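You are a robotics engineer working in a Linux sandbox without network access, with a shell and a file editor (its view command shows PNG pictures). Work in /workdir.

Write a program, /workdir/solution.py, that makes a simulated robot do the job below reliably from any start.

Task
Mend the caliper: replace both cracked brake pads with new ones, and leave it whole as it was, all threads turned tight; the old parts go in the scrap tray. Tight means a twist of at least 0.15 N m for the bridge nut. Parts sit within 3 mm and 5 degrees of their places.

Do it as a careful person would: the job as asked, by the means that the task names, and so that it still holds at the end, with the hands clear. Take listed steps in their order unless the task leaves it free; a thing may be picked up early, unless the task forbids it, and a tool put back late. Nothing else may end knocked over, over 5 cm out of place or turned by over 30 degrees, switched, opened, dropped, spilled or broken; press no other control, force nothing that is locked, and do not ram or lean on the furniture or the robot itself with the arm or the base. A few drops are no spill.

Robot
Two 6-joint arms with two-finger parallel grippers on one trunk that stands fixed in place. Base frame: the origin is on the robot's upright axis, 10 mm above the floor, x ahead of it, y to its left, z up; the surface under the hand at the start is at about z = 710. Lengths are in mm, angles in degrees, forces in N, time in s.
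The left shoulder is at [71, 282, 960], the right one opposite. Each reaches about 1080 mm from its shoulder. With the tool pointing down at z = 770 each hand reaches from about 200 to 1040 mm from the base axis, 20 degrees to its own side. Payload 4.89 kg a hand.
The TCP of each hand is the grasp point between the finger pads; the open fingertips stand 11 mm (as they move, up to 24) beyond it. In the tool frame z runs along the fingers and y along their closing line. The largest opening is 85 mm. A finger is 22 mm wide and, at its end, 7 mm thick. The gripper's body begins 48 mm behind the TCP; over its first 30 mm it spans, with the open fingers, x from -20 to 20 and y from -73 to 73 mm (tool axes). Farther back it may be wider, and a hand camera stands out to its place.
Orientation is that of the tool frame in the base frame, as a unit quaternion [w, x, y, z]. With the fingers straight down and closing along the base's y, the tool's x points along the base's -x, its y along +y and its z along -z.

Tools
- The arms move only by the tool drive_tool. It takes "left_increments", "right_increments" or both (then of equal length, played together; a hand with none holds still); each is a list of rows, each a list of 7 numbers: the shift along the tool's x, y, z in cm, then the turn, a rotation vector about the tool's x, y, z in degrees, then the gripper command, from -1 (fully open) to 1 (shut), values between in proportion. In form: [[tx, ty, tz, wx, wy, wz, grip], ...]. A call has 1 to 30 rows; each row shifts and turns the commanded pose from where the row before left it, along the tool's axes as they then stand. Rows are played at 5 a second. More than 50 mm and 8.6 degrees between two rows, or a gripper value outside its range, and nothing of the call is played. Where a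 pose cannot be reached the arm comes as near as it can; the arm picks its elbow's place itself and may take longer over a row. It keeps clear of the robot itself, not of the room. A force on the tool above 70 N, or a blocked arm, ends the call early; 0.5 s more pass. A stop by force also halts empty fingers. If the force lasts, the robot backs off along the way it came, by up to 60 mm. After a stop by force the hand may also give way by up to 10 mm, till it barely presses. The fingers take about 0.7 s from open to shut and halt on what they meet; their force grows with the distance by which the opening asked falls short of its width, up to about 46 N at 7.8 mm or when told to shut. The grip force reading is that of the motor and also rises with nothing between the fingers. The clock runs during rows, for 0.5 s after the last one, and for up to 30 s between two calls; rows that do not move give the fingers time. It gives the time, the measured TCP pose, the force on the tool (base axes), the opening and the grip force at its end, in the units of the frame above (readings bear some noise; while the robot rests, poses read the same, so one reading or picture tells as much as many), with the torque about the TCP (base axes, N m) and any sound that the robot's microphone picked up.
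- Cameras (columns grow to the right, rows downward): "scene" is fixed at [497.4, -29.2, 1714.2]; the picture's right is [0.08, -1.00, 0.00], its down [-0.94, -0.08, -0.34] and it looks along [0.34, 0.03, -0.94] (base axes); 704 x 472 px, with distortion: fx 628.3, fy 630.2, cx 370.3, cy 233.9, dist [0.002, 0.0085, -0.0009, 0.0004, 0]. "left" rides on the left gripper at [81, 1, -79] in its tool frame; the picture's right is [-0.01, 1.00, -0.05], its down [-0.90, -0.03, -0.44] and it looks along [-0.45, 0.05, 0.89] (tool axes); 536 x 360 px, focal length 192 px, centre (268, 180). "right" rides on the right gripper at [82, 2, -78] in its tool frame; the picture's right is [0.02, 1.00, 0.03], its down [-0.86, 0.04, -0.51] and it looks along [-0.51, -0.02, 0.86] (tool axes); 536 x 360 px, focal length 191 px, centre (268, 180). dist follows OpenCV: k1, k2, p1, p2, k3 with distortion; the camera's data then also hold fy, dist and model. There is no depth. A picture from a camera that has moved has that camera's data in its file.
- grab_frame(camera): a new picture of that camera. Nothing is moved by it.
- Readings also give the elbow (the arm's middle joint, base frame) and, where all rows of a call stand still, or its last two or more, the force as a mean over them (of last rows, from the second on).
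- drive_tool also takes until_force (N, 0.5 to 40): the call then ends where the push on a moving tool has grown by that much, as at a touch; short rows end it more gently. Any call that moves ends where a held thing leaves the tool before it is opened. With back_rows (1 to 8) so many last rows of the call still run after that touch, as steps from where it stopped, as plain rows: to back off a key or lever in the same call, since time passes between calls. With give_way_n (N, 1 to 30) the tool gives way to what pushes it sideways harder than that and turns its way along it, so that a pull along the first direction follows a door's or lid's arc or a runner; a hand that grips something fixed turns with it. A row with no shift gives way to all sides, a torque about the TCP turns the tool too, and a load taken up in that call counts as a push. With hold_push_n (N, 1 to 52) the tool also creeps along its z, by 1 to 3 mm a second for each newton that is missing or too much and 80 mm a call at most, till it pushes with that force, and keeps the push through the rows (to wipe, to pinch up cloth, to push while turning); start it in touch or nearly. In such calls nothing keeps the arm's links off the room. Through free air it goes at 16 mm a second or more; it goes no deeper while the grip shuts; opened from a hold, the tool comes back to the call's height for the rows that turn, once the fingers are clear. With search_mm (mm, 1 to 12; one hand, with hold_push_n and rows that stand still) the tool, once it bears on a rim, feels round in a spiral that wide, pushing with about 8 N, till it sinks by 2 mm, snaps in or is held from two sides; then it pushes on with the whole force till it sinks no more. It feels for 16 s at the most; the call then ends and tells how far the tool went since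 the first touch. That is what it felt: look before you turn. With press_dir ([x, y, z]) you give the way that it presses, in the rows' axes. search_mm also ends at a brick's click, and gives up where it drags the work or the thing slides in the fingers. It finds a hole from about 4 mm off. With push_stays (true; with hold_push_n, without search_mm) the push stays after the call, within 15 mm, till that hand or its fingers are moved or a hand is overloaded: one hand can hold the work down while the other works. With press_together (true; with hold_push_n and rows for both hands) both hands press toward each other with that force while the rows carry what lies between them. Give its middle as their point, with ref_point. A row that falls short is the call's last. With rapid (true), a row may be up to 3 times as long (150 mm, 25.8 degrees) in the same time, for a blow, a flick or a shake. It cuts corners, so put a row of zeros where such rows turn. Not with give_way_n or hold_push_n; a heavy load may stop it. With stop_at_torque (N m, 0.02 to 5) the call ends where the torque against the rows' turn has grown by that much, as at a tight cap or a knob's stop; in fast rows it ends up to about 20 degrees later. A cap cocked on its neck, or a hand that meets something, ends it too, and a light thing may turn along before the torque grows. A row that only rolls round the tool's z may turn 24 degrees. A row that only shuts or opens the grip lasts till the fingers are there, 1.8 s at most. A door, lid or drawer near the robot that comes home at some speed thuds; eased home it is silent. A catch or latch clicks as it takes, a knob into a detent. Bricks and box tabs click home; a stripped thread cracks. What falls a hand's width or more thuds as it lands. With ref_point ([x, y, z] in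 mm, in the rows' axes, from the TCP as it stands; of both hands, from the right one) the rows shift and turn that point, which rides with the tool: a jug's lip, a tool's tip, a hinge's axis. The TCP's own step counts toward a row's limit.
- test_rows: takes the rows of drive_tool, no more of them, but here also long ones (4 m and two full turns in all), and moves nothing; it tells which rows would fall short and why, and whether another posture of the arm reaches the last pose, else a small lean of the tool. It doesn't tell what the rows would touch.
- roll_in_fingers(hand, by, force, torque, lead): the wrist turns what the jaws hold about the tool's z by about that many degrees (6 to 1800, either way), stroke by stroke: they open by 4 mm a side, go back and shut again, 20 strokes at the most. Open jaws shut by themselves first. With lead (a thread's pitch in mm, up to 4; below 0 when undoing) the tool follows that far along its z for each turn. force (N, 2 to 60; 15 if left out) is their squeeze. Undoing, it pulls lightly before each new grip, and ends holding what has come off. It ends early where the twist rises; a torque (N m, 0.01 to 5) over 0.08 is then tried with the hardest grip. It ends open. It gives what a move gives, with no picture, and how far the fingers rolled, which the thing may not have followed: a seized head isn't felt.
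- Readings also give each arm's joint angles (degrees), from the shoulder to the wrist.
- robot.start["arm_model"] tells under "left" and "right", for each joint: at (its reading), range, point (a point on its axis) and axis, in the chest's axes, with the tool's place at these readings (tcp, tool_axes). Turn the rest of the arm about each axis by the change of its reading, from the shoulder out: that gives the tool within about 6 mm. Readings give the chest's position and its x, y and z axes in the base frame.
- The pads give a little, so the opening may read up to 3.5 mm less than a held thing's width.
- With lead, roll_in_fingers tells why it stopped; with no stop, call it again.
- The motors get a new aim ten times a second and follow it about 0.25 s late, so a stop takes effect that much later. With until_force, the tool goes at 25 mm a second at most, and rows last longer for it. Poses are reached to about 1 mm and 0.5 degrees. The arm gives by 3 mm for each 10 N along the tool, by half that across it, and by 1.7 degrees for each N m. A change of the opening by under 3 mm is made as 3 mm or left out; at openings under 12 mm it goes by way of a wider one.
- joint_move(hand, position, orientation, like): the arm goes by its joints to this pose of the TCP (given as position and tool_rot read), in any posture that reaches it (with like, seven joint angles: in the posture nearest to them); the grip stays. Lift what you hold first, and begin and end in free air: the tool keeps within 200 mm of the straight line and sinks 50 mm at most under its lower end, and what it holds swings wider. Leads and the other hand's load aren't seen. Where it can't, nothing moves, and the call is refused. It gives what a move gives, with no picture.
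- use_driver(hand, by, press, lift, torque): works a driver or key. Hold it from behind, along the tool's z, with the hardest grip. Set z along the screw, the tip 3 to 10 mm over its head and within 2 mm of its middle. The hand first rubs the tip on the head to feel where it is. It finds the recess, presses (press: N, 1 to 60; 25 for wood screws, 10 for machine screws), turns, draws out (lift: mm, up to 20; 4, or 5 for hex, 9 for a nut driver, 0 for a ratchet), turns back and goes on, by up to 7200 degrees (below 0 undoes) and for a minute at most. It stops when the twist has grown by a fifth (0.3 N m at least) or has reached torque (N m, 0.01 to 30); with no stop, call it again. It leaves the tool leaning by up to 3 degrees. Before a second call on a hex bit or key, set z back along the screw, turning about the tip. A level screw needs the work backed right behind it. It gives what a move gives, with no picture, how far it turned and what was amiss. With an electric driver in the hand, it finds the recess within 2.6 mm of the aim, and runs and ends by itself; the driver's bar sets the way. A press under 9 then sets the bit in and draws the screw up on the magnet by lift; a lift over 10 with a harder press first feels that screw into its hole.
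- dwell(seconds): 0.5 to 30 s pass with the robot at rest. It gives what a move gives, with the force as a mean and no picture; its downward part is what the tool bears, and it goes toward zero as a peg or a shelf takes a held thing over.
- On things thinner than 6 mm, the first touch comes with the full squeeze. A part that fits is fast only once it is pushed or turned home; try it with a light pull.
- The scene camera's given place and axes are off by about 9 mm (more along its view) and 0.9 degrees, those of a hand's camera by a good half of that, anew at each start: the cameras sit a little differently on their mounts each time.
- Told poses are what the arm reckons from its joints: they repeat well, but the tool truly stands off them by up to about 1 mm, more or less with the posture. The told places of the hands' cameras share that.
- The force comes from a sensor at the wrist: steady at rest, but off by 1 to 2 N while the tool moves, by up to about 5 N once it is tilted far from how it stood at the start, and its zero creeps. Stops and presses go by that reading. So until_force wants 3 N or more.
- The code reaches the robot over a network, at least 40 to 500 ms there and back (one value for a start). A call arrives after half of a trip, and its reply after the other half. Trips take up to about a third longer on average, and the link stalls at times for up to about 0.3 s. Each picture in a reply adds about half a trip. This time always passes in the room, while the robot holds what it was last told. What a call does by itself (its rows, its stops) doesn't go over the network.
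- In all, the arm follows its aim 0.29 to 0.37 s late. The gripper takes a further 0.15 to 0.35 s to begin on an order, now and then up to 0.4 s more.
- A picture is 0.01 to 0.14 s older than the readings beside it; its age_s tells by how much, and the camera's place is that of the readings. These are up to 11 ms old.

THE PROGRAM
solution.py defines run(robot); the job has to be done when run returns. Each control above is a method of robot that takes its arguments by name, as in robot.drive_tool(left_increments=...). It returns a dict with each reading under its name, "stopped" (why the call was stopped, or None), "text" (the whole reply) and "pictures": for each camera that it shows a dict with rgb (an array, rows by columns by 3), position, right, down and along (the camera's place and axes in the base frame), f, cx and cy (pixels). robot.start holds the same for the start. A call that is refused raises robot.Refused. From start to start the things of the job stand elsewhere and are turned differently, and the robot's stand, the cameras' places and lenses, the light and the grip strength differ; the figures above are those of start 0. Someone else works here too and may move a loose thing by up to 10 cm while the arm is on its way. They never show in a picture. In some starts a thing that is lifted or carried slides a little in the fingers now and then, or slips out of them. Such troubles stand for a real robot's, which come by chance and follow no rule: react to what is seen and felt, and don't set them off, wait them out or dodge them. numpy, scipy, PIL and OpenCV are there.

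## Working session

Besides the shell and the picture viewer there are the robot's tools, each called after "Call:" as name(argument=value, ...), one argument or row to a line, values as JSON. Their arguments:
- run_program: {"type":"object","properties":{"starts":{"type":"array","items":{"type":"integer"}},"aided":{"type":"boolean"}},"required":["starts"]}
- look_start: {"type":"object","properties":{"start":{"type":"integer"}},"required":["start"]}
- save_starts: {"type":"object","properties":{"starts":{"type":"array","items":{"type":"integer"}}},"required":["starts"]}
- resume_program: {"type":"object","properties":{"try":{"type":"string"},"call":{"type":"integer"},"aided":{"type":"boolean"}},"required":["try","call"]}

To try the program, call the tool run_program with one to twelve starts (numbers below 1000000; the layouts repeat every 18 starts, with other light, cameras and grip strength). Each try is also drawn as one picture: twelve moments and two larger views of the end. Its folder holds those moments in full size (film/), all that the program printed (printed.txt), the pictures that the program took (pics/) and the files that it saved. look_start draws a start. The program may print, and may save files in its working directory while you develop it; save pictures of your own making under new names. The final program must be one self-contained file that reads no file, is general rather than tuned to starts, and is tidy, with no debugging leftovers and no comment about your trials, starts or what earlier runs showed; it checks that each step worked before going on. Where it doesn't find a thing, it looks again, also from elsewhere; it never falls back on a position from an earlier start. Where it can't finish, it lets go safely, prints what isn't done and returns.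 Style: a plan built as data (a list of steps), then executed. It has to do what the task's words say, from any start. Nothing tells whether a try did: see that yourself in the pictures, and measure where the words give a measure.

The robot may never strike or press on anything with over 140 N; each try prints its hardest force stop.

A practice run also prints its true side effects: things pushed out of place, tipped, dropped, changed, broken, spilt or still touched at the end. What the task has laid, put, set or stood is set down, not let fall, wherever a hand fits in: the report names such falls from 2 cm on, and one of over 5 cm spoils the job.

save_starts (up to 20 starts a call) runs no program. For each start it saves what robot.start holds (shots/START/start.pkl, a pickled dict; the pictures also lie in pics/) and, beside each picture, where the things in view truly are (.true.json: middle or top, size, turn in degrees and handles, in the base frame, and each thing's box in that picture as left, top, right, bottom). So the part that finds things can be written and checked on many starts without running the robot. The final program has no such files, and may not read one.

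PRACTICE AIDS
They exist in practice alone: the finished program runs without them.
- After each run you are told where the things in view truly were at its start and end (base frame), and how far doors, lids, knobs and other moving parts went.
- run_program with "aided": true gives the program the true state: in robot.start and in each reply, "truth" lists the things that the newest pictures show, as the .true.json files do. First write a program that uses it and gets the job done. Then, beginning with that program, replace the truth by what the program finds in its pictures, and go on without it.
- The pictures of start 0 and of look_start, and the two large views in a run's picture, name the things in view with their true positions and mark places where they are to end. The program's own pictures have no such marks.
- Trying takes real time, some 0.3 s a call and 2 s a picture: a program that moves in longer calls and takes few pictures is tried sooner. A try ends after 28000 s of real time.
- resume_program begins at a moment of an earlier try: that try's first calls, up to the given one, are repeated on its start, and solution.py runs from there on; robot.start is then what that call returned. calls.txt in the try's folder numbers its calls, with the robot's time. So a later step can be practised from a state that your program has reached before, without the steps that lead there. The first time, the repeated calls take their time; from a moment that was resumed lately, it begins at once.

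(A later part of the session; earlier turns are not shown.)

View /workdir/dev/m0.png

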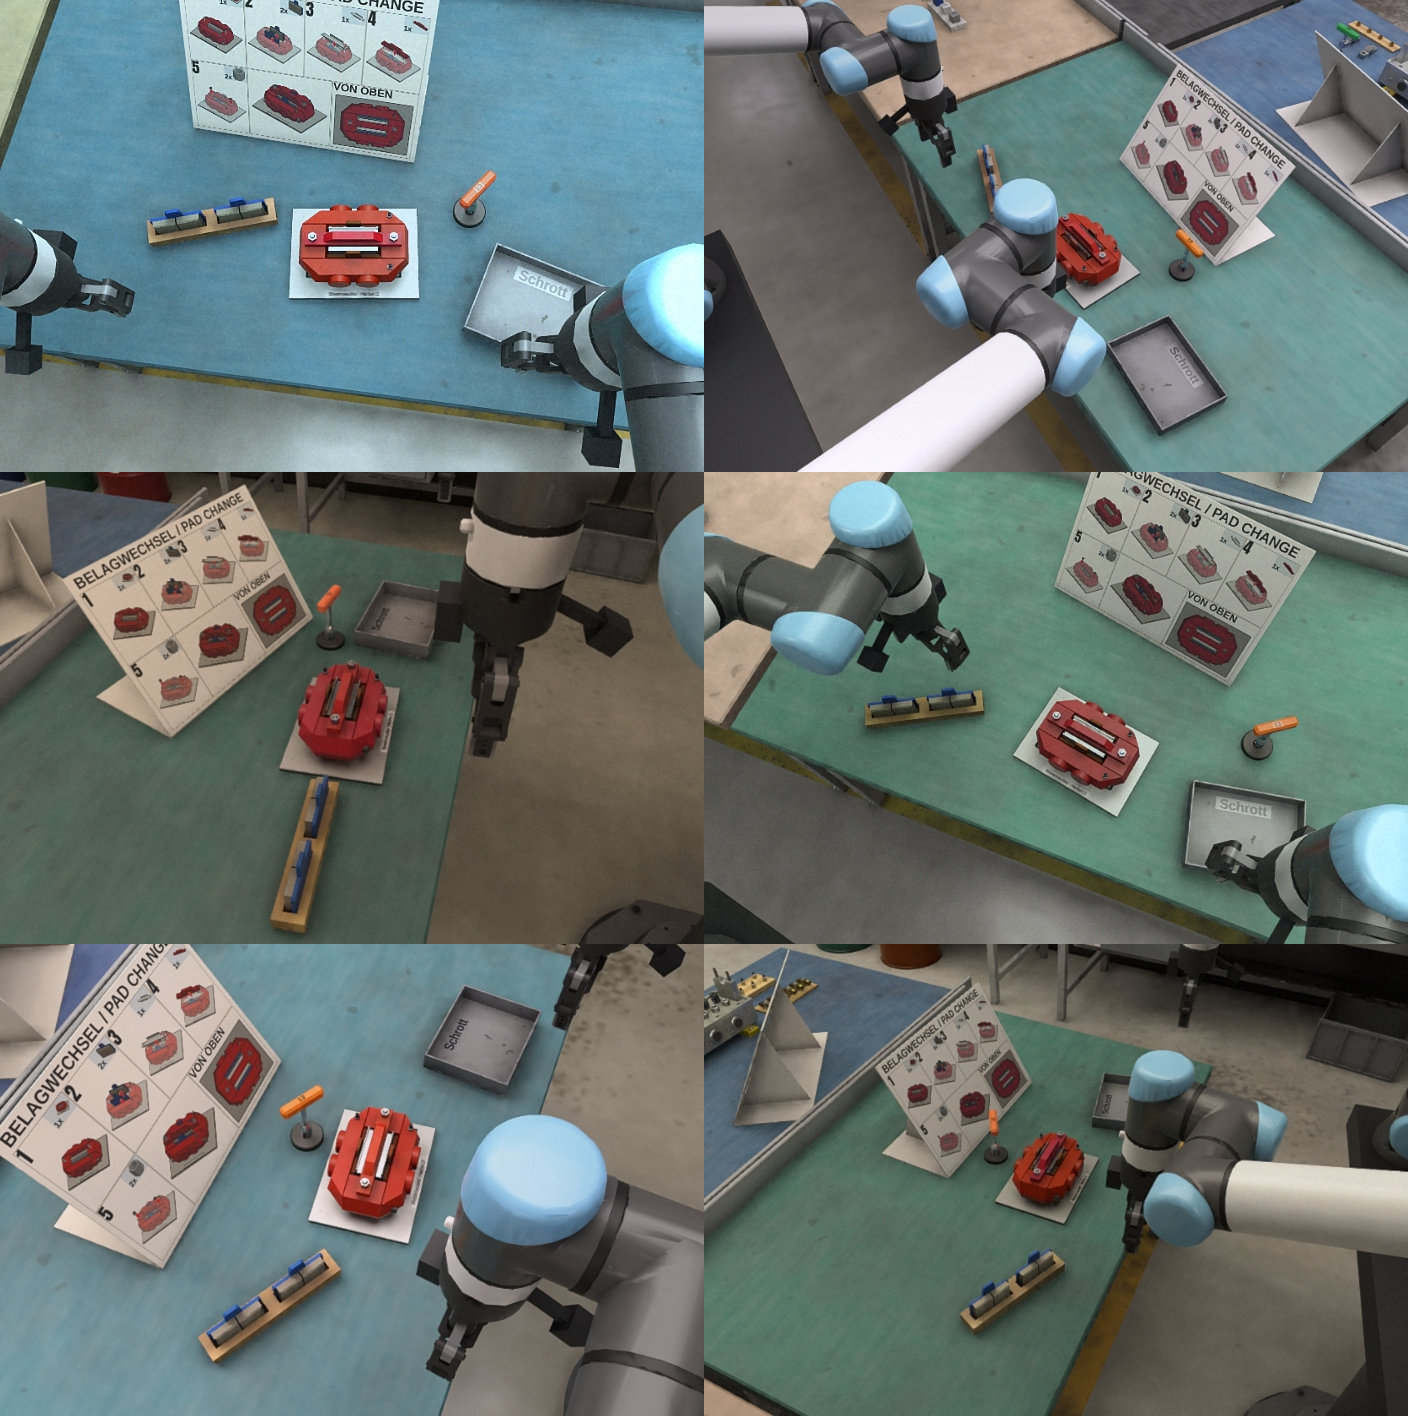

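View /workdir/dev/m1.png

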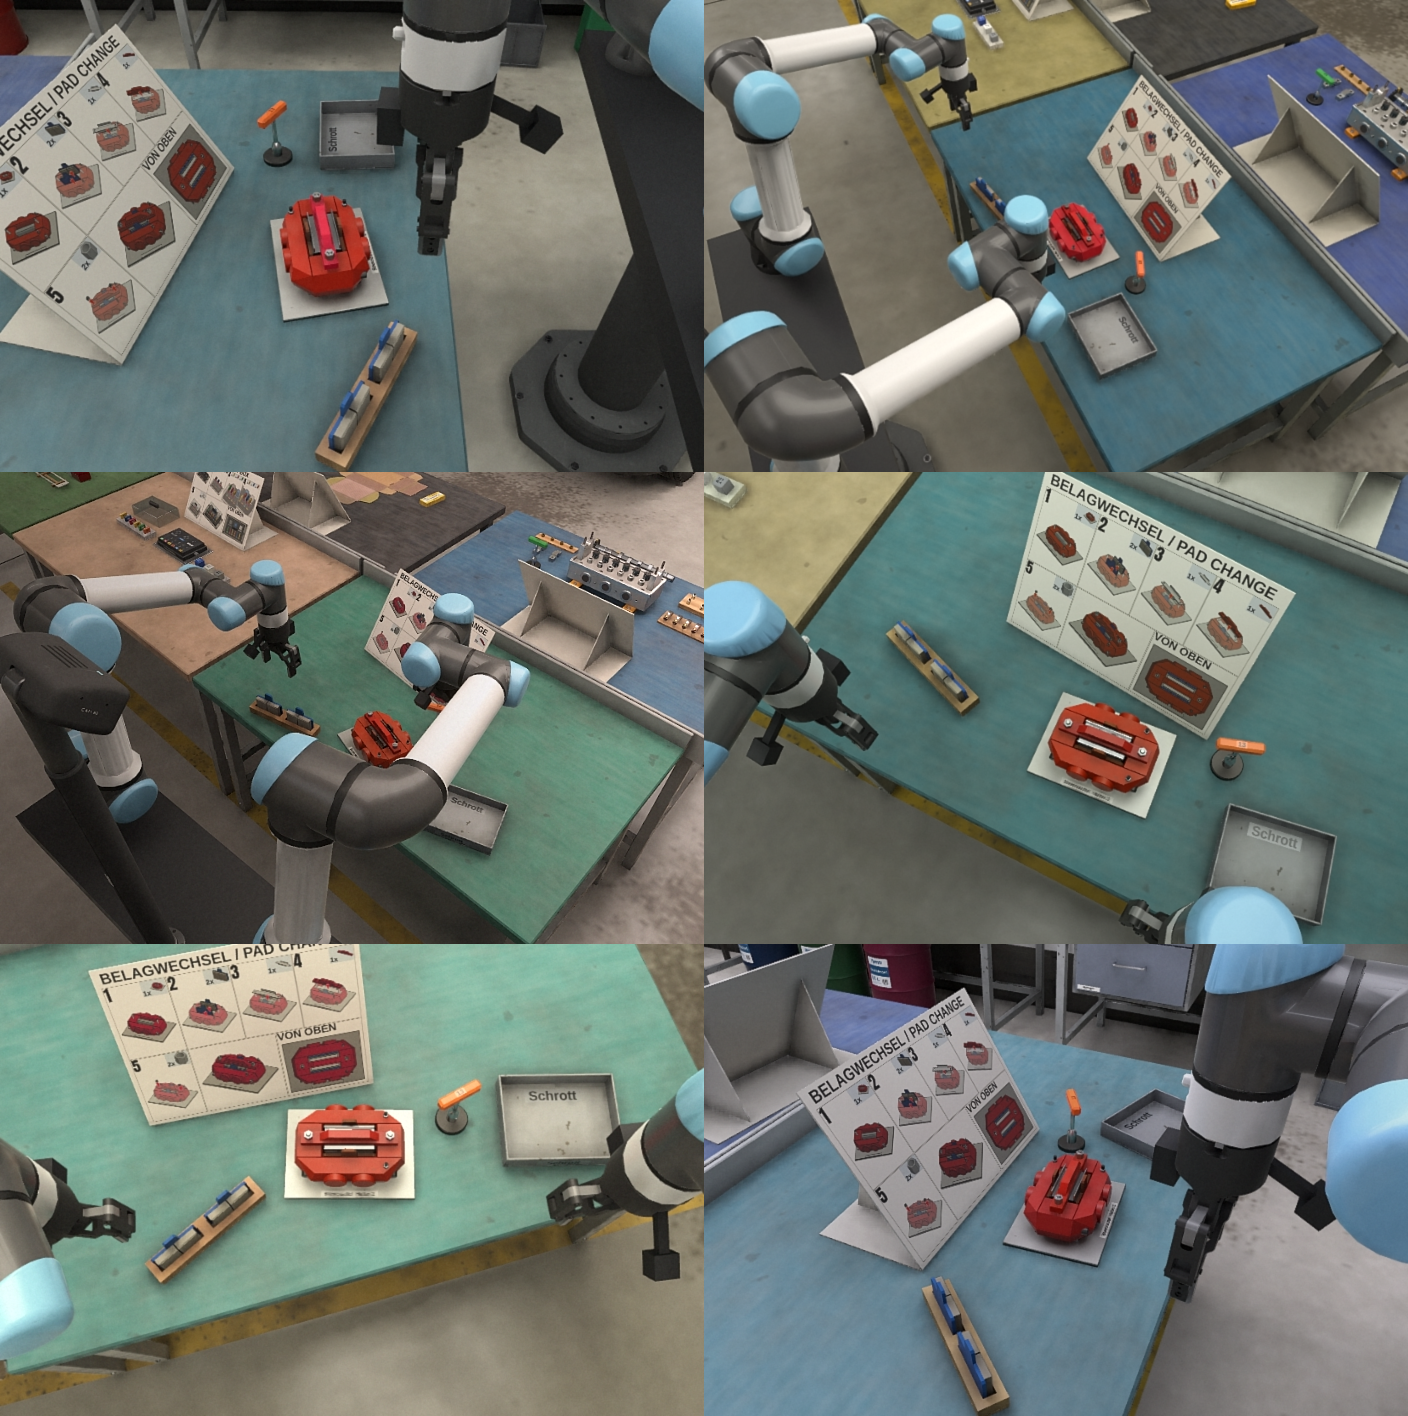

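```bash
cd /workdir && cat > dev/lib0.py <<'E'
import numpy as np, pickle, cv2
from scipy.spatial.transform import Rotation as Rot
DOWN=np.diag([-1.,1,-1])
def rz(a): return Rot.from_euler('z',a,degrees=True).as_matrix()
def down(yaw,tilt=0): return rz(yaw)@DOWN@Rot.from_euler('y',tilt,degrees=True).as_matrix()
class B:
    def __init__(s,robot):
        s.r=robot; s.last=robot.start; s.g={h:(-1 if robot.start[h+'_width']>80 else 1) for h in ('left','right')}; s.n=0; s.truth={}
        s.shots=[]
    def pose(s,h):
        q=s.last[h+'_tool_rot']
        return np.array(s.last[h+'_position'],float),Rot.from_quat([q[1],q[2],q[3],q[0]]).as_matrix()
    def show(s,h,tag=''):
        l=s.last; p,R=s.pose(h)
        e=Rot.from_matrix(R@DOWN.T).as_euler('ZYX',degrees=True).round(1)
        print(tag,h,'t',l['clock'],p,e,'F',l[h+'_ft_force'],'M',l[h+'_moment'],'w',l[h+'_width'],'gf',l[h+'_finger_force'],'stop',l['stopped'])
    def drive(s,h,rows,**k):
        s.last=s.r.drive_tool(**{h+'_increments':[list(map(float,r)) for r in rows]},**k); return s.last
    def rows(s,h,p,R=None,step=40,astep=8,frm=None):
        p0,R0=frm or s.pose(h)
        R=R0 if R is None else R
        d=np.array(p,float)-p0; w=Rot.from_matrix(R0.T@R).as_rotvec()
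        n=int(max(1,np.ceil(np.linalg.norm(d)/step),np.ceil(np.degrees(np.linalg.norm(w))/astep)))
        out=[];Rc=R0
        for i in range(n):
            out.append([*(Rc.T@d/n/10),*np.degrees(w/n),s.g[h]]); Rc=Rc@Rot.from_rotvec(w/n).as_matrix()
        return out
    def go(s,h,p,R=None,step=40,**k):
        rows=s.rows(h,p,R,step)
        for i in range(0,len(rows),30):
            s.drive(h,rows[i:i+30],**k)
            if s.last['stopped']: break
        return s.last
    def rel(s,h,d,step=40,**k): return s.go(h,s.pose(h)[0]+np.array(d,float),None,step,**k)
    def grip(s,h,w):
        s.g[h]=float(np.clip(1-2*w/85,-1,1)); return s.drive(h,[[0]*6+[s.g[h]]]*2)
    def pic(s,cam,name):
        r=s.r.grab_frame(camera=cam); p=r['pictures'][cam]
        pickle.dump(r,open(name+'.pkl','wb'))
        return r
def thing(truth,name):
    ts=truth['things'] if isinstance(truth,dict) else truth
    return [t for t in ts if t['name']==name and 'centre' in t]
E
cat dev/lib0.py > solution.py; cat >> solution.py <<'E'
def run(robot):
    b=B(robot)
    print(robot.start['truth'])
    c=np.array([823,26,790.])
    h='right'
    b.go(h,c+[-20,0,130],down(5)); b.show(h); print(b.last['text']); print(b.last.keys(), b.last['pictures'].keys())
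    r=b.pic(h,'a0'); print(r['text'])
    b.go(h,c+[0,0,50],down(5)); b.show(h); b.pic(h,'a1')
    b.go(h,c+[90,0,70],down(5,-28)); b.show(h); b.pic(h,'a2')
    b.go(h,c+[0,0,70],down(5)); 
    b.go(h,c+[0,-40,45],down(95)); b.show(h); b.pic(h,'a3')
    b.go(h,c+[0,40,45],down(95)); b.show(h); b.pic(h,'a4')
    b.go(h,[900,-163,880],down(5)); b.show(h); b.pic(h,'a5')
    b.go(h,[850,-163,830],down(5,30)); b.show(h); b.pic(h,'a6')
    h='left'
    b.go(h,[854,270,840],down(16)); b.show(h); b.pic(h,'a7')
    b.go(h,[854,270,830],down(-74)); b.show(h); b.pic(h,'a8')
    b.go(h,[880,100,1000],down(0)); b.show(h); b.pic(h,'a9')
    b.go(h,[940,100,950],down(0,-30)); b.show(h); b.pic(h,'a10')
E
```

```text
(no output)
```

Call:
run_program(
  starts=[0],
  aided=true,
)

```text
start 0: the program ran to its end; ended at 32 s after 23 calls; force stops 0; side effects: none; picture: runs/002_start0/film.png
truly, at the start (base frame, mm): new brake pad middle [869.0, 220.0, 750.0], turned -74.0 degrees; new brake pad middle [840.0, 320.0, 750.0], turned -74.0 degrees; pad spring middle [823.0, 26.0, 781.0], turned -85.0 degrees; caliper bridge middle [823.0, 26.0, 790.0], turned -85.0 degrees; bridge nut middle [818.0, 89.0, 793.0], turned -85.0 degrees; bridge nut middle [829.0, -37.0, 793.0], turned -85.0 degrees; cracked brake pad middle [842.0, 28.0, 761.0], turned -85.0 degrees; cracked brake pad middle [805.0, 25.0, 761.0], turned 95.0 degrees; scrap tray top [749.0, -273.0, 714.0], turned -109.0 degrees; pad rack middle [854.0, 270.0, 721.0], turned -74.0 degrees; scrap tray middle [749.0, -273.0, 727.0], turned -109.0 degrees; socket wrench middle [913.0, -163.0, 770.0], turned -39.0 degrees; brake caliper middle [823.0, 26.0, 756.0], turned -85.0 degrees
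truly, at the end (base frame, mm): new brake pad middle [869.0, 220.0, 750.0], turned -74.0 degrees; new brake pad middle [840.0, 320.0, 750.0], turned -74.0 degrees; pad spring middle [823.0, 26.0, 781.0], turned -85.0 degrees; caliper bridge middle [823.0, 26.0, 790.0], turned -85.0 degrees; bridge nut middle [818.0, 89.0, 793.0], turned -85.0 degrees; bridge nut middle [829.0, -37.0, 793.0], turned -85.0 degrees; cracked brake pad middle [842.0, 28.0, 761.0], turned -85.0 degrees; cracked brake pad middle [805.0, 25.0, 761.0], turned 95.0 degrees; scrap tray top [749.0, -273.0, 714.0], turned -109.0 degrees; socket wrench middle [913.0, -163.0, 770.0], turned -39.0 degrees; wrench stand middle [913.0, -163.0, 722.0], turned -39.0 degrees; scrap tray middle [749.0, -273.0, 727.0], turned -109.0 degrees; leaflet middle [1108.0, 130.0, 837.0], turned -95.0 degrees; brake caliper middle [823.0, 26.0, 756.0], turned -85.0 degrees; pad rack middle [854.0, 270.0, 721.0], turned -74.0 degrees
, 'foot_top_z': [710.0, 801.0]}]
 right t 2.6 [802.6  26.8 920.2] [ 5.   0.  -0.2] F [0.0, -0.1, 0.4] M [-0.01, -0.02, 0.0] w 85.2 gf 0.0 stop None
clock: 2.6
left_position: [648.0, 332.9, 972.1]
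left_tool_rot: [0.0, 0.0, 1.0, 0.0]
left_ft_force: [0.4, 0.1, 0.1]
left_moment: [-0.02, 0.04, 0.03]
left_width: 85.2
left_finger_force: 0.0
left_joint angles: [-4.6, 16.2, 0.0, 97.0, 113.2, 90.0, -4.6]
left_elbow: [178.9, 422.9, 1368.0]
right_position: [802.6, 26.8, 920.2]
right_tool_rot: [0.0, -0.044, 0.999, -0.002]
right_ft_force: [0.0, -0.1, 0.4]
right_moment: [-0.01, -0.02, 0.0]
right_width: 85.2
right_finger_force: 0.0
right_joint angles: [22.2, 59.1, 0.0, 33.2, 92.3, 90.2, 17.2]
right_elbow: [395.1, -276.1, 1178.0]
right joints allow a turn about the tool's z of: [150.0, -190.0]
chest position: [0.1, -0.0, 959.9]
chest axes: [[1.0, 0.0001, 0.0], [-0.0001, 1.0, 0.0], [0.0, 0.0, 1.0]]
dict_keys(['stopped', 'text', 'clock', 'left_position', 'left_tool_rot', 'left_ft_force', 'left_moment', 'left_width', 'left_finger_force', 'left_joint angles', 'left_elbow', 'right_position', 'right_tool_rot', 'right_ft_force', 'right_moment', 'right_width', 'right_finger_force', 'right_joint angles', 'right_elbow', "right joints allow a turn about the tool's z of", 'chest position', 'chest axes', 'truth', 'pictures']) dict_keys([])
taken
 right t 4.3 [823.3  25.9 840.3] [5.  0.1 0.3] F [0.0, -0.1, 0.5] M [-0.01, 0.01, -0.01] w 85.2 gf 0.2 stop None
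 right t 6.2 [913.5  26.4 860.1] [  5.2 -28.    0.1] F [-0.1, 1.2, 0.5] M [-0.23, 0.0, -0.08] w 85.2 gf 0.1 stop None
 right t 11.3 [823.9 -14.9 836. ] [94.9  0.2  0.1] F [0.1, 0.3, 0.6] M [-0.05, 0.02, -0.03] w 85.2 gf 0.0 stop None
 right t 14.0 [822.9  65.8 834.6] [95.  -0.1  0.2] F [0.1, 0.2, -0.1] M [-0.02, 0.0, -0.01] w 85.2 gf 0.1 stop None
 right t 18.5 [ 899.5 -162.   880.1] [ 4.9 -0.1 -0.3] F [0.0, -0.3, 0.2] M [0.01, 0.0, -0.02] w 85.2 gf 0.1 stop None
 right t 20.2 [ 876.3 -162.4  857.9] [ 5.  12.9 -0. ] F [0.2, 0.0, 0.3] M [0.03, 0.03, -0.02] w 85.2 gf 0.0 stop None
 left t 22.7 [853.9 269.8 840.1] [16.  -0.   0.1] F [0.2, 0.0, 0.4] M [0.0, 0.0, 0.02] w 85.2 gf 0.0 stop None
 left t 26.2 [853.9 270.2 830.2] [-73.9  -0.2  -0. ] F [0.4, 0.7, 0.9] M [-0.11, 0.05, 0.01] w 85.2 gf 0.1 stop None
 left t 29.4 [878.7 100.1 999.7] [-0.1 -0.5  0.1] F [0.0, 0.1, 0.3] M [-0.03, -0.01, 0.04] w 85.2 gf 0.0 stop None
 left t 31.4 [941.1 100.3 950.5] [ -0.  -29.4  -0.3] F [-0.5, -0.8, -1.0] M [0.07, -0.15, 0.08] w 85.2 gf 0.1 stop None
```

```bash
cd /workdir; ls runs/002_start0 runs/002_start0/pics; cat runs/002_start0/calls.txt | cut -c1-200; cat > dev/mont.py <<'E'
import sys,pickle,cv2,numpy as np
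# usage: mont.py out cols scale files...
out,cols,sc=sys.argv[1],int(sys.argv[2]),float(sys.argv[3])
ims=[]
for f in sys.argv[4:]:
    crop=None
    if ':' in f: f,c=f.split(':'); crop=list(map(int,c.split(',')))
    if f.endswith('.pkl'):
        r=pickle.load(open(f,'rb')); p=list(r['pictures'].values())[0] if 'pictures' in r else r; im=p['rgb'][:,:,::-1].copy()
    else: im=cv2.imread(f)
    if crop: im=im[crop[1]:crop[3],crop[0]:crop[2]]
    im=cv2.resize(im,None,fx=sc,fy=sc,interpolation=cv2.INTER_CUBIC)
    cv2.putText(im,'/'.join(f.split('/')[-3:])[-34:],(4,14),0,0.45,(0,255,255),1)
    ims.append(im)
H=max(i.shape[0] for i in ims);W=max(i.shape[1] for i in ims)
ims=[cv2.copyMakeBorder(i,0,H-i.shape[0],0,W-i.shape[1],0) for i in ims]
while len(ims)%cols: ims.append(np.zeros_like(ims[0]))
cv2.imwrite(out,np.vstack([np.hstack(ims[i:i+cols]) for i in range(0,len(ims),cols)]))
E
R=runs/002_start0; python3 dev/mont.py dev/a.png 2 1.8 $R/a0.pkl $R/a1.pkl $R/a2.pkl $R/a3.pkl $R/a4.pkl $R/a5.pkl;  python3 dev/mont.py dev/b.png 2 1.8 $R/a7.pkl $R/a8.pkl $R/a9.pkl $R/a10.pkl
```

```text
runs/002_start0:
a0.pkl
a1.pkl
a10.pkl
a2.pkl
a3.pkl
a4.pkl
a5.pkl
a6.pkl
a7.pkl
a8.pkl
a9.pkl
calls.txt
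film
film.png
pics
printed.txt
solution.py

runs/002_start0/pics:
000_left.json
000_left.png
000_right.json
000_right.png
000_scene.json
000_scene.png
002_right.json
002_right.png
004_right.json
004_right.png
007_right.json
007_right.png
011_right.json
011_right.png
013_right.json
013_right.png
016_right.json
016_right.png
018_right.json
018_right.png
020_left.json
020_left.png
023_left.json
023_left.png
025_left.json
025_left.png
028_left.json
028_left.png
1 2.6 s drive_tool
2 2.8 s grab_frame
3 4.3 s drive_tool
4 4.5 s grab_frame
5 6.2 s drive_tool
6 6.4 s grab_frame
7 8.1 s drive_tool
8 11.3 s drive_tool
9 11.5 s grab_frame
10 14.0 s drive_tool
11 14.2 s grab_frame
12 18.5 s drive_tool
13 18.7 s grab_frame
14 20.2 s drive_tool
15 20.4 s grab_frame
16 22.7 s drive_tool
17 22.9 s grab_frame
18 26.2 s drive_tool
19 26.4 s grab_frame
20 29.4 s drive_tool
21 29.7 s grab_frame
22 31.4 s drive_tool
23 31.6 s grab_frame
```

View /workdir/dev/a.png

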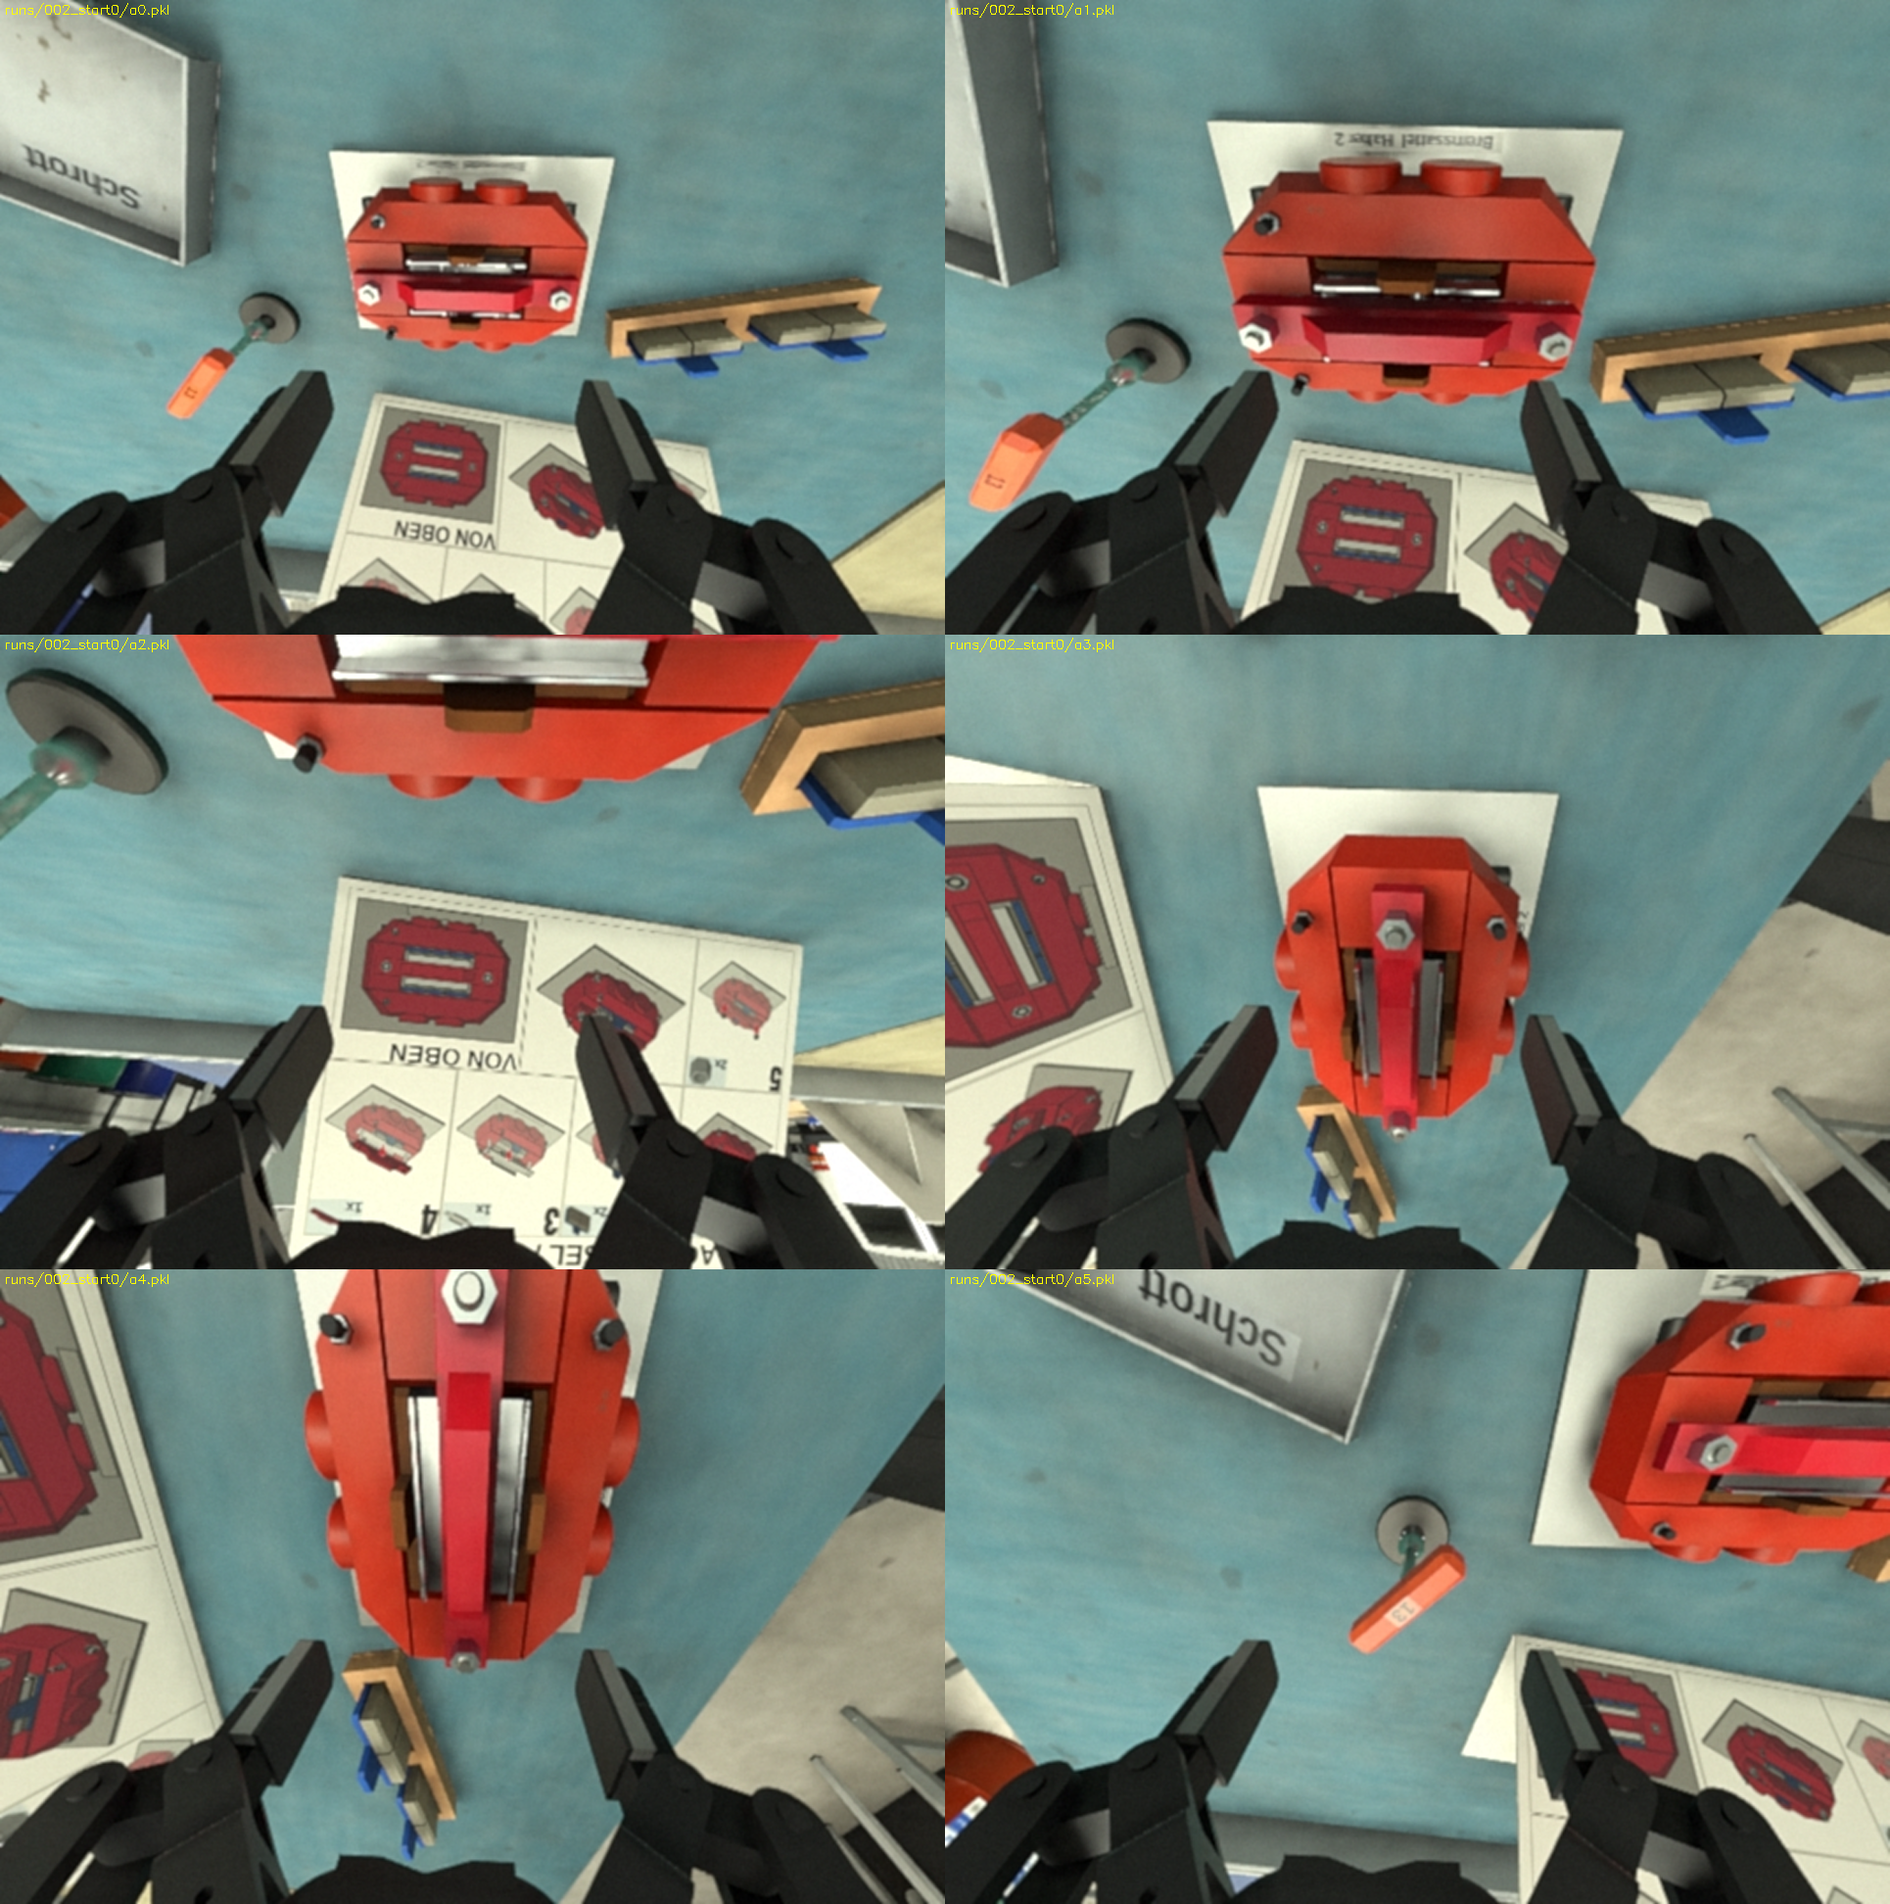

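View /workdir/dev/b.png

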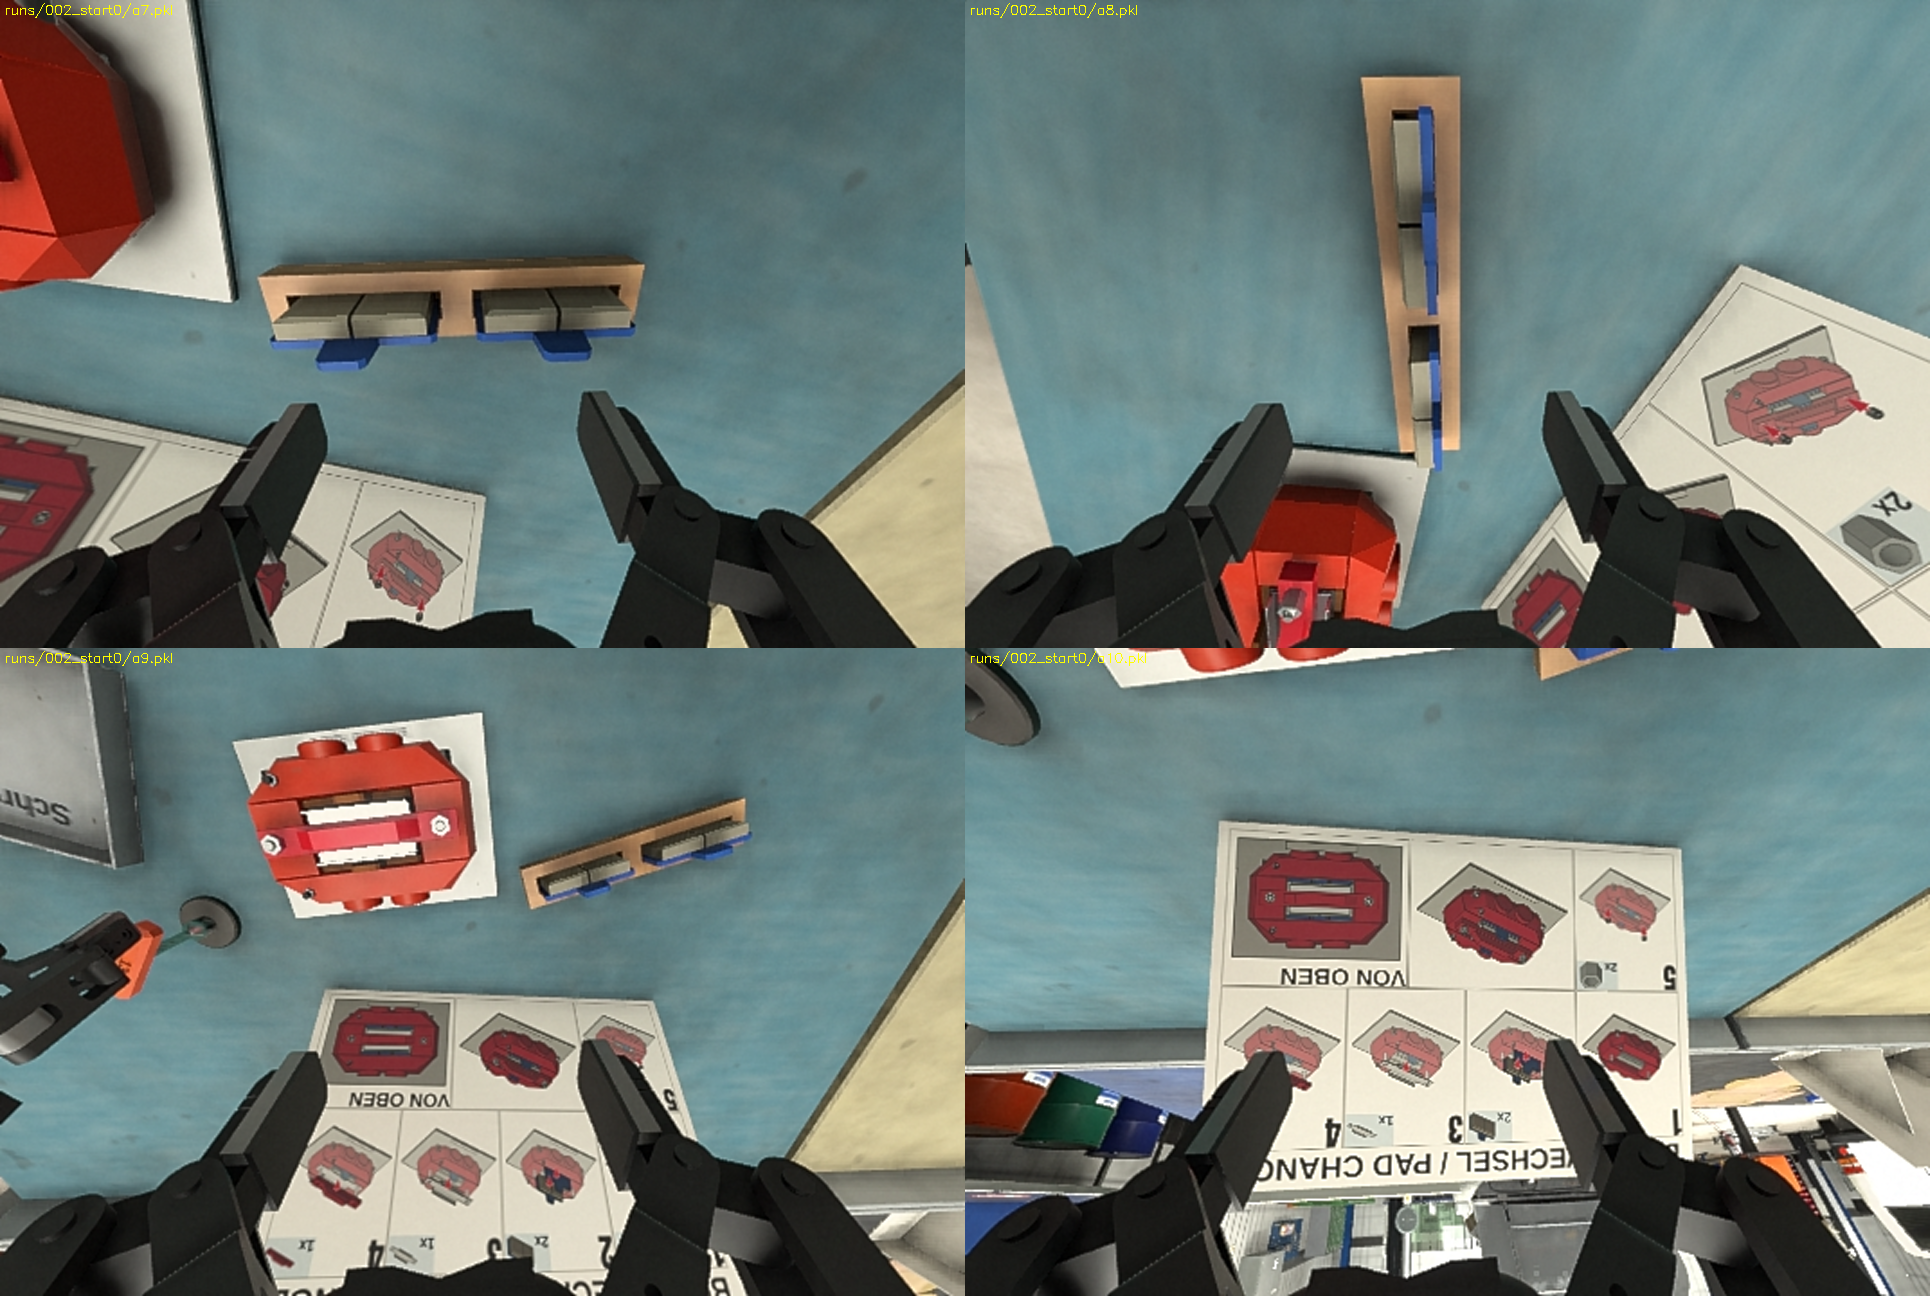

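```bash
cd /workdir && cat >> dev/lib0.py <<'E'
def extra(r):
    print('   >>',' | '.join(l for l in r['text'].split('\n') if not l.startswith(('left_','right_','chest','clock'))), {k:v for k,v in r.items() if not k.startswith(('left','right','chest','clock','text','truth','pictures','stopped'))})
def tr(r,*names):
    for t in r['truth']:
        if any(n in t['name'] for n in names) and 'centre' in t: print('   T',t['name'],t['centre'],t['size'],t['yaw'],t['tilt'],t['foot_top_z'])
E
cat dev/lib0.py > solution.py; cat >> solution.py <<'E'
def run(robot):
    b=B(robot)
    h='left'
    b.grip(h,0); b.show(h)
    b.go(h,[823,26,850],down(5)); b.show(h)
    b.rel(h,[0,0,-15]); b.show(h)
    b.rel(h,[0,0,-20],step=1,until_force=4); b.show(h,'touch'); extra(b.last)
    b.drive(h,[[0]*6+[1]]*2); b.show(h,'still')
    b.rel(h,[0,0,30]); b.show(h)
    b.grip(h,26); b.show(h)
    b.go(h,[818,89,850],down(5)); b.pic(h,'a0')
    b.go(h,[818,89,814],down(5),step=10); b.show(h); b.pic(h,'a1')
    b.last=robot.roll_in_fingers(hand=h,by=-360,force=40,lead=-1.25); b.show(h,'roll'); extra(b.last)
    r=b.pic(h,'a2'); tr(r,'nut')
    b.last=robot.roll_in_fingers(hand=h,by=-1800,force=40,lead=-1.25); b.show(h,'roll'); extra(b.last)
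    r=b.pic(h,'a3'); tr(r,'nut')
E
```

```text
(no output)
```

Call:
run_program(
  starts=[0],
  aided=true,
)

```text
start 0: the program ran to its end; ended at 127 s after 15 calls; force stops 0; side effects: the hand isn't clear of caliper nut0; caliper nut0 was turned back after it was tightened; picture: runs/003_start0/film.png
truly, at the start (base frame, mm): new brake pad middle [869.0, 220.0, 750.0], turned -74.0 degrees; new brake pad middle [840.0, 320.0, 750.0], turned -74.0 degrees; pad spring middle [823.0, 26.0, 781.0], turned -85.0 degrees; caliper bridge middle [823.0, 26.0, 790.0], turned -85.0 degrees; bridge nut middle [818.0, 89.0, 793.0], turned -85.0 degrees; bridge nut middle [829.0, -37.0, 793.0], turned -85.0 degrees; cracked brake pad middle [842.0, 28.0, 761.0], turned -85.0 degrees; cracked brake pad middle [805.0, 25.0, 761.0], turned 95.0 degrees; scrap tray top [749.0, -273.0, 714.0], turned -109.0 degrees; pad rack middle [854.0, 270.0, 721.0], turned -74.0 degrees; scrap tray middle [749.0, -273.0, 727.0], turned -109.0 degrees; socket wrench middle [913.0, -163.0, 770.0], turned -39.0 degrees; brake caliper middle [823.0, 26.0, 756.0], turned -85.0 degrees
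truly, at the end (base frame, mm): new brake pad middle [869.0, 220.0, 750.0], turned -74.0 degrees; new brake pad middle [840.0, 320.0, 750.0], turned -74.0 degrees; pad spring middle [823.0, 26.0, 781.0], turned -85.0 degrees; caliper bridge middle [823.0, 26.0, 790.0], turned -85.0 degrees; bridge nut middle [818.0, 89.0, 797.0], turned 45.0 degrees; bridge nut middle [829.0, -37.0, 793.0], turned -85.0 degrees; cracked brake pad middle [842.0, 28.0, 761.0], turned -85.0 degrees; cracked brake pad middle [805.0, 25.0, 761.0], turned 95.0 degrees; scrap tray top [749.0, -273.0, 714.0], turned -109.0 degrees; brake caliper middle [823.0, 26.0, 756.0], turned -85.0 degrees; pad rack middle [854.0, 270.0, 721.0], turned -74.0 degrees; socket wrench middle [913.0, -163.0, 770.0], turned -39.0 degrees; leaflet middle [1108.0, 130.0, 837.0], turned -95.0 degrees; wrench stand middle [913.0, -163.0, 722.0], turned -39.0 degrees; scrap tray middle [749.0, -273.0, 727.0], turned -109.0 degrees
 left t 2.1 [648.  333.1 971.8] [0. 0. 0.] F [0.0, 0.2, -0.1] M [-0.02, -0.01, -0.01] w 0.0 gf 36.5 stop None
 left t 5.8 [823.2  26.6 849.6] [ 4.9 -0.2 -0.1] F [-0.2, 0.4, 0.3] M [-0.09, -0.04, 0.03] w 0.0 gf 37.2 stop None
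 left t 6.8 [823.   26.8 835.1] [ 4.9 -0.2 -0.1] F [-0.1, 0.3, 0.3] M [-0.02, -0.04, 0.05] w 0.0 gf 37.7 stop None
touch left t 9.9 [823.4  27.4 827.1] [ 4.9 -0.2 -0.1] F [-0.6, 0.2, 1.0] M [-0.01, -0.05, 0.02] w 0.0 gf 37.2 stop stopped in row 12 (left hand): the force on the tool changed by as much as was asked; the commanded pose now lies on the row's line, as far along as the tool got
   >> left joints allow a turn about the tool's z of: [190.0, -150.0] | stopped in row 12 (left hand): the force on the tool changed by as much as was asked; the commanded pose now lies on the row's line, as far along as the tool got {}
still left t 12.0 [822.5  26.4 827.2] [ 4.9 -0.2 -0.1] F [0.1, 0.2, 0.1] M [-0.04, 0.0, 0.03] w 0.0 gf 37.0 stop None
 left t 13.0 [823.   26.4 856.2] [ 4.9 -0.2 -0.1] F [0.1, 0.1, -0.2] M [-0.02, -0.01, 0.0] w 0.0 gf 36.4 stop None
 left t 14.9 [822.9  26.1 856.6] [ 4.9 -0.2 -0.1] F [0.1, 0.3, -0.1] M [-0.04, 0.0, 0.0] w 26.0 gf 0.1 stop None
 left t 18.0 [818.   89.4 813.7] [ 4.9 -0.1 -0. ] F [-0.6, 0.7, 1.6] M [-0.02, -0.02, -0.01] w 26.0 gf 0.0 stop None
roll left t 56.4 [818.7  89.3 815.4] [ 4.9 -0.   0.8] F [-0.1, 0.3, 0.4] M [-0.07, -0.04, 0.02] w 19.2 gf 0.1 stop None
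   >> fingers rolled: -360.0 | strokes: 4 {'fingers rolled': -360.0, 'strokes': 4}
   T bridge nut [818.0, 89.0, 794.0] [12.0, 14.0, 10.0] -85.0 0 [789.0, 799.0]
   T bridge nut [829.0, -37.0, 793.0] [12.0, 14.0, 10.0] -85.0 0 [788.0, 798.0]
roll left t 127.1 [818.1  89.2 818.3] [ 1.348e+02 -8.000e-01 -1.000e-01] F [0.7, 0.6, 0.2] M [-0.08, 0.09, 0.01] w 19.2 gf 0.1 stop None
   >> fingers rolled: -850.0 | strokes: 6 {'fingers rolled': -850.0, 'strokes': 6}
   T bridge nut [818.0, 89.0, 797.0] [12.0, 14.0, 10.0] 45.0 0 [792.0, 802.0]
   T bridge nut [829.0, -37.0, 793.0] [12.0, 14.0, 10.0] -85.0 0 [788.0, 798.0]
```

```bash
cd /workdir; cat dev/lib0.py > solution.py; cat >> solution.py <<'E'
def run(robot):
    b=B(robot)
    h='left'
    for i in range(5):
        b.last=robot.roll_in_fingers(hand=h,by=-1800,force=25,lead=-1.25); b.show(h,'roll'); extra(b.last)
        r=b.pic(h,'a%d'%i); tr(r,'nut')
        if b.last['stopped'] or b.last[h+'_width']<15: break
E
```

```text
(no output)
```

Call:
resume_program(
  try="003_start0",
  call=15,
  aided=true,
)

```text
start 0: the program ran to its end; ended at 210 s after 4 calls; force stops 0; side effects: caliper nut0 is still touched; picture: runs/004_start0/film.png
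truly, at the start (base frame, mm): new brake pad middle [869.0, 220.0, 750.0], turned -74.0 degrees; new brake pad middle [840.0, 320.0, 750.0], turned -74.0 degrees; pad spring middle [823.0, 26.0, 781.0], turned -85.0 degrees; caliper bridge middle [823.0, 26.0, 790.0], turned -85.0 degrees; bridge nut middle [818.0, 89.0, 793.0], turned -85.0 degrees; bridge nut middle [829.0, -37.0, 793.0], turned -85.0 degrees; cracked brake pad middle [842.0, 28.0, 761.0], turned -85.0 degrees; cracked brake pad middle [805.0, 25.0, 761.0], turned 95.0 degrees; scrap tray top [749.0, -273.0, 714.0], turned -109.0 degrees; pad rack middle [854.0, 270.0, 721.0], turned -74.0 degrees; scrap tray middle [749.0, -273.0, 727.0], turned -109.0 degrees; socket wrench middle [913.0, -163.0, 770.0], turned -39.0 degrees; brake caliper middle [823.0, 26.0, 756.0], turned -85.0 degrees
truly, at the end (base frame, mm): new brake pad middle [869.0, 220.0, 750.0], turned -74.0 degrees; new brake pad middle [840.0, 320.0, 750.0], turned -74.0 degrees; pad spring middle [823.0, 26.0, 781.0], turned -85.0 degrees; caliper bridge middle [823.0, 26.0, 790.0], turned -85.0 degrees; bridge nut middle [818.0, 90.0, 804.0], turned -135.0 degrees; bridge nut middle [829.0, -37.0, 793.0], turned -85.0 degrees; cracked brake pad middle [842.0, 28.0, 761.0], turned -85.0 degrees; cracked brake pad middle [805.0, 25.0, 761.0], turned 95.0 degrees; scrap tray top [749.0, -273.0, 714.0], turned -109.0 degrees; brake caliper middle [823.0, 26.0, 756.0], turned -85.0 degrees; pad rack middle [854.0, 270.0, 721.0], turned -74.0 degrees; socket wrench middle [913.0, -163.0, 770.0], turned -39.0 degrees; leaflet middle [1108.0, 130.0, 837.0], turned -95.0 degrees; wrench stand middle [913.0, -163.0, 722.0], turned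 -39.0 degrees; scrap tray middle [749.0, -273.0, 727.0], turned -109.0 degrees
roll left t 192.0 [818.8  89.1 820.9] [135.   -0.3   0.9] F [0.2, 0.4, 0.0] M [-0.09, 0.02, 0.0] w 19.2 gf 0.0 stop None
   >> fingers rolled: -720.0 | strokes: 5 {'fingers rolled': -720.0, 'strokes': 5}
   T bridge nut [818.0, 89.0, 799.0] [12.0, 14.0, 10.0] 45.0 0 [794.0, 804.0]
   T bridge nut [829.0, -37.0, 793.0] [12.0, 14.0, 10.0] -85.0 0 [788.0, 798.0]
roll left t 210.0 [818.3  90.3 826.2] [134.8  -0.5   0.7] F [0.4, 0.4, -0.3] M [-0.05, 0.04, 0.0] w 12.1 gf 46.1 stop it has come off its thread and is still held
   >> fingers rolled: -180.0 | strokes: 2 | stopped: it has come off its thread and is still held {'fingers rolled': -180.0, 'strokes': 2}
   T bridge nut [818.0, 90.0, 804.0] [12.0, 14.0, 10.0] -135.0 1 [799.0, 810.0]
   T bridge nut [829.0, -37.0, 793.0] [12.0, 14.0, 10.0] -85.0 0 [788.0, 798.0]
```

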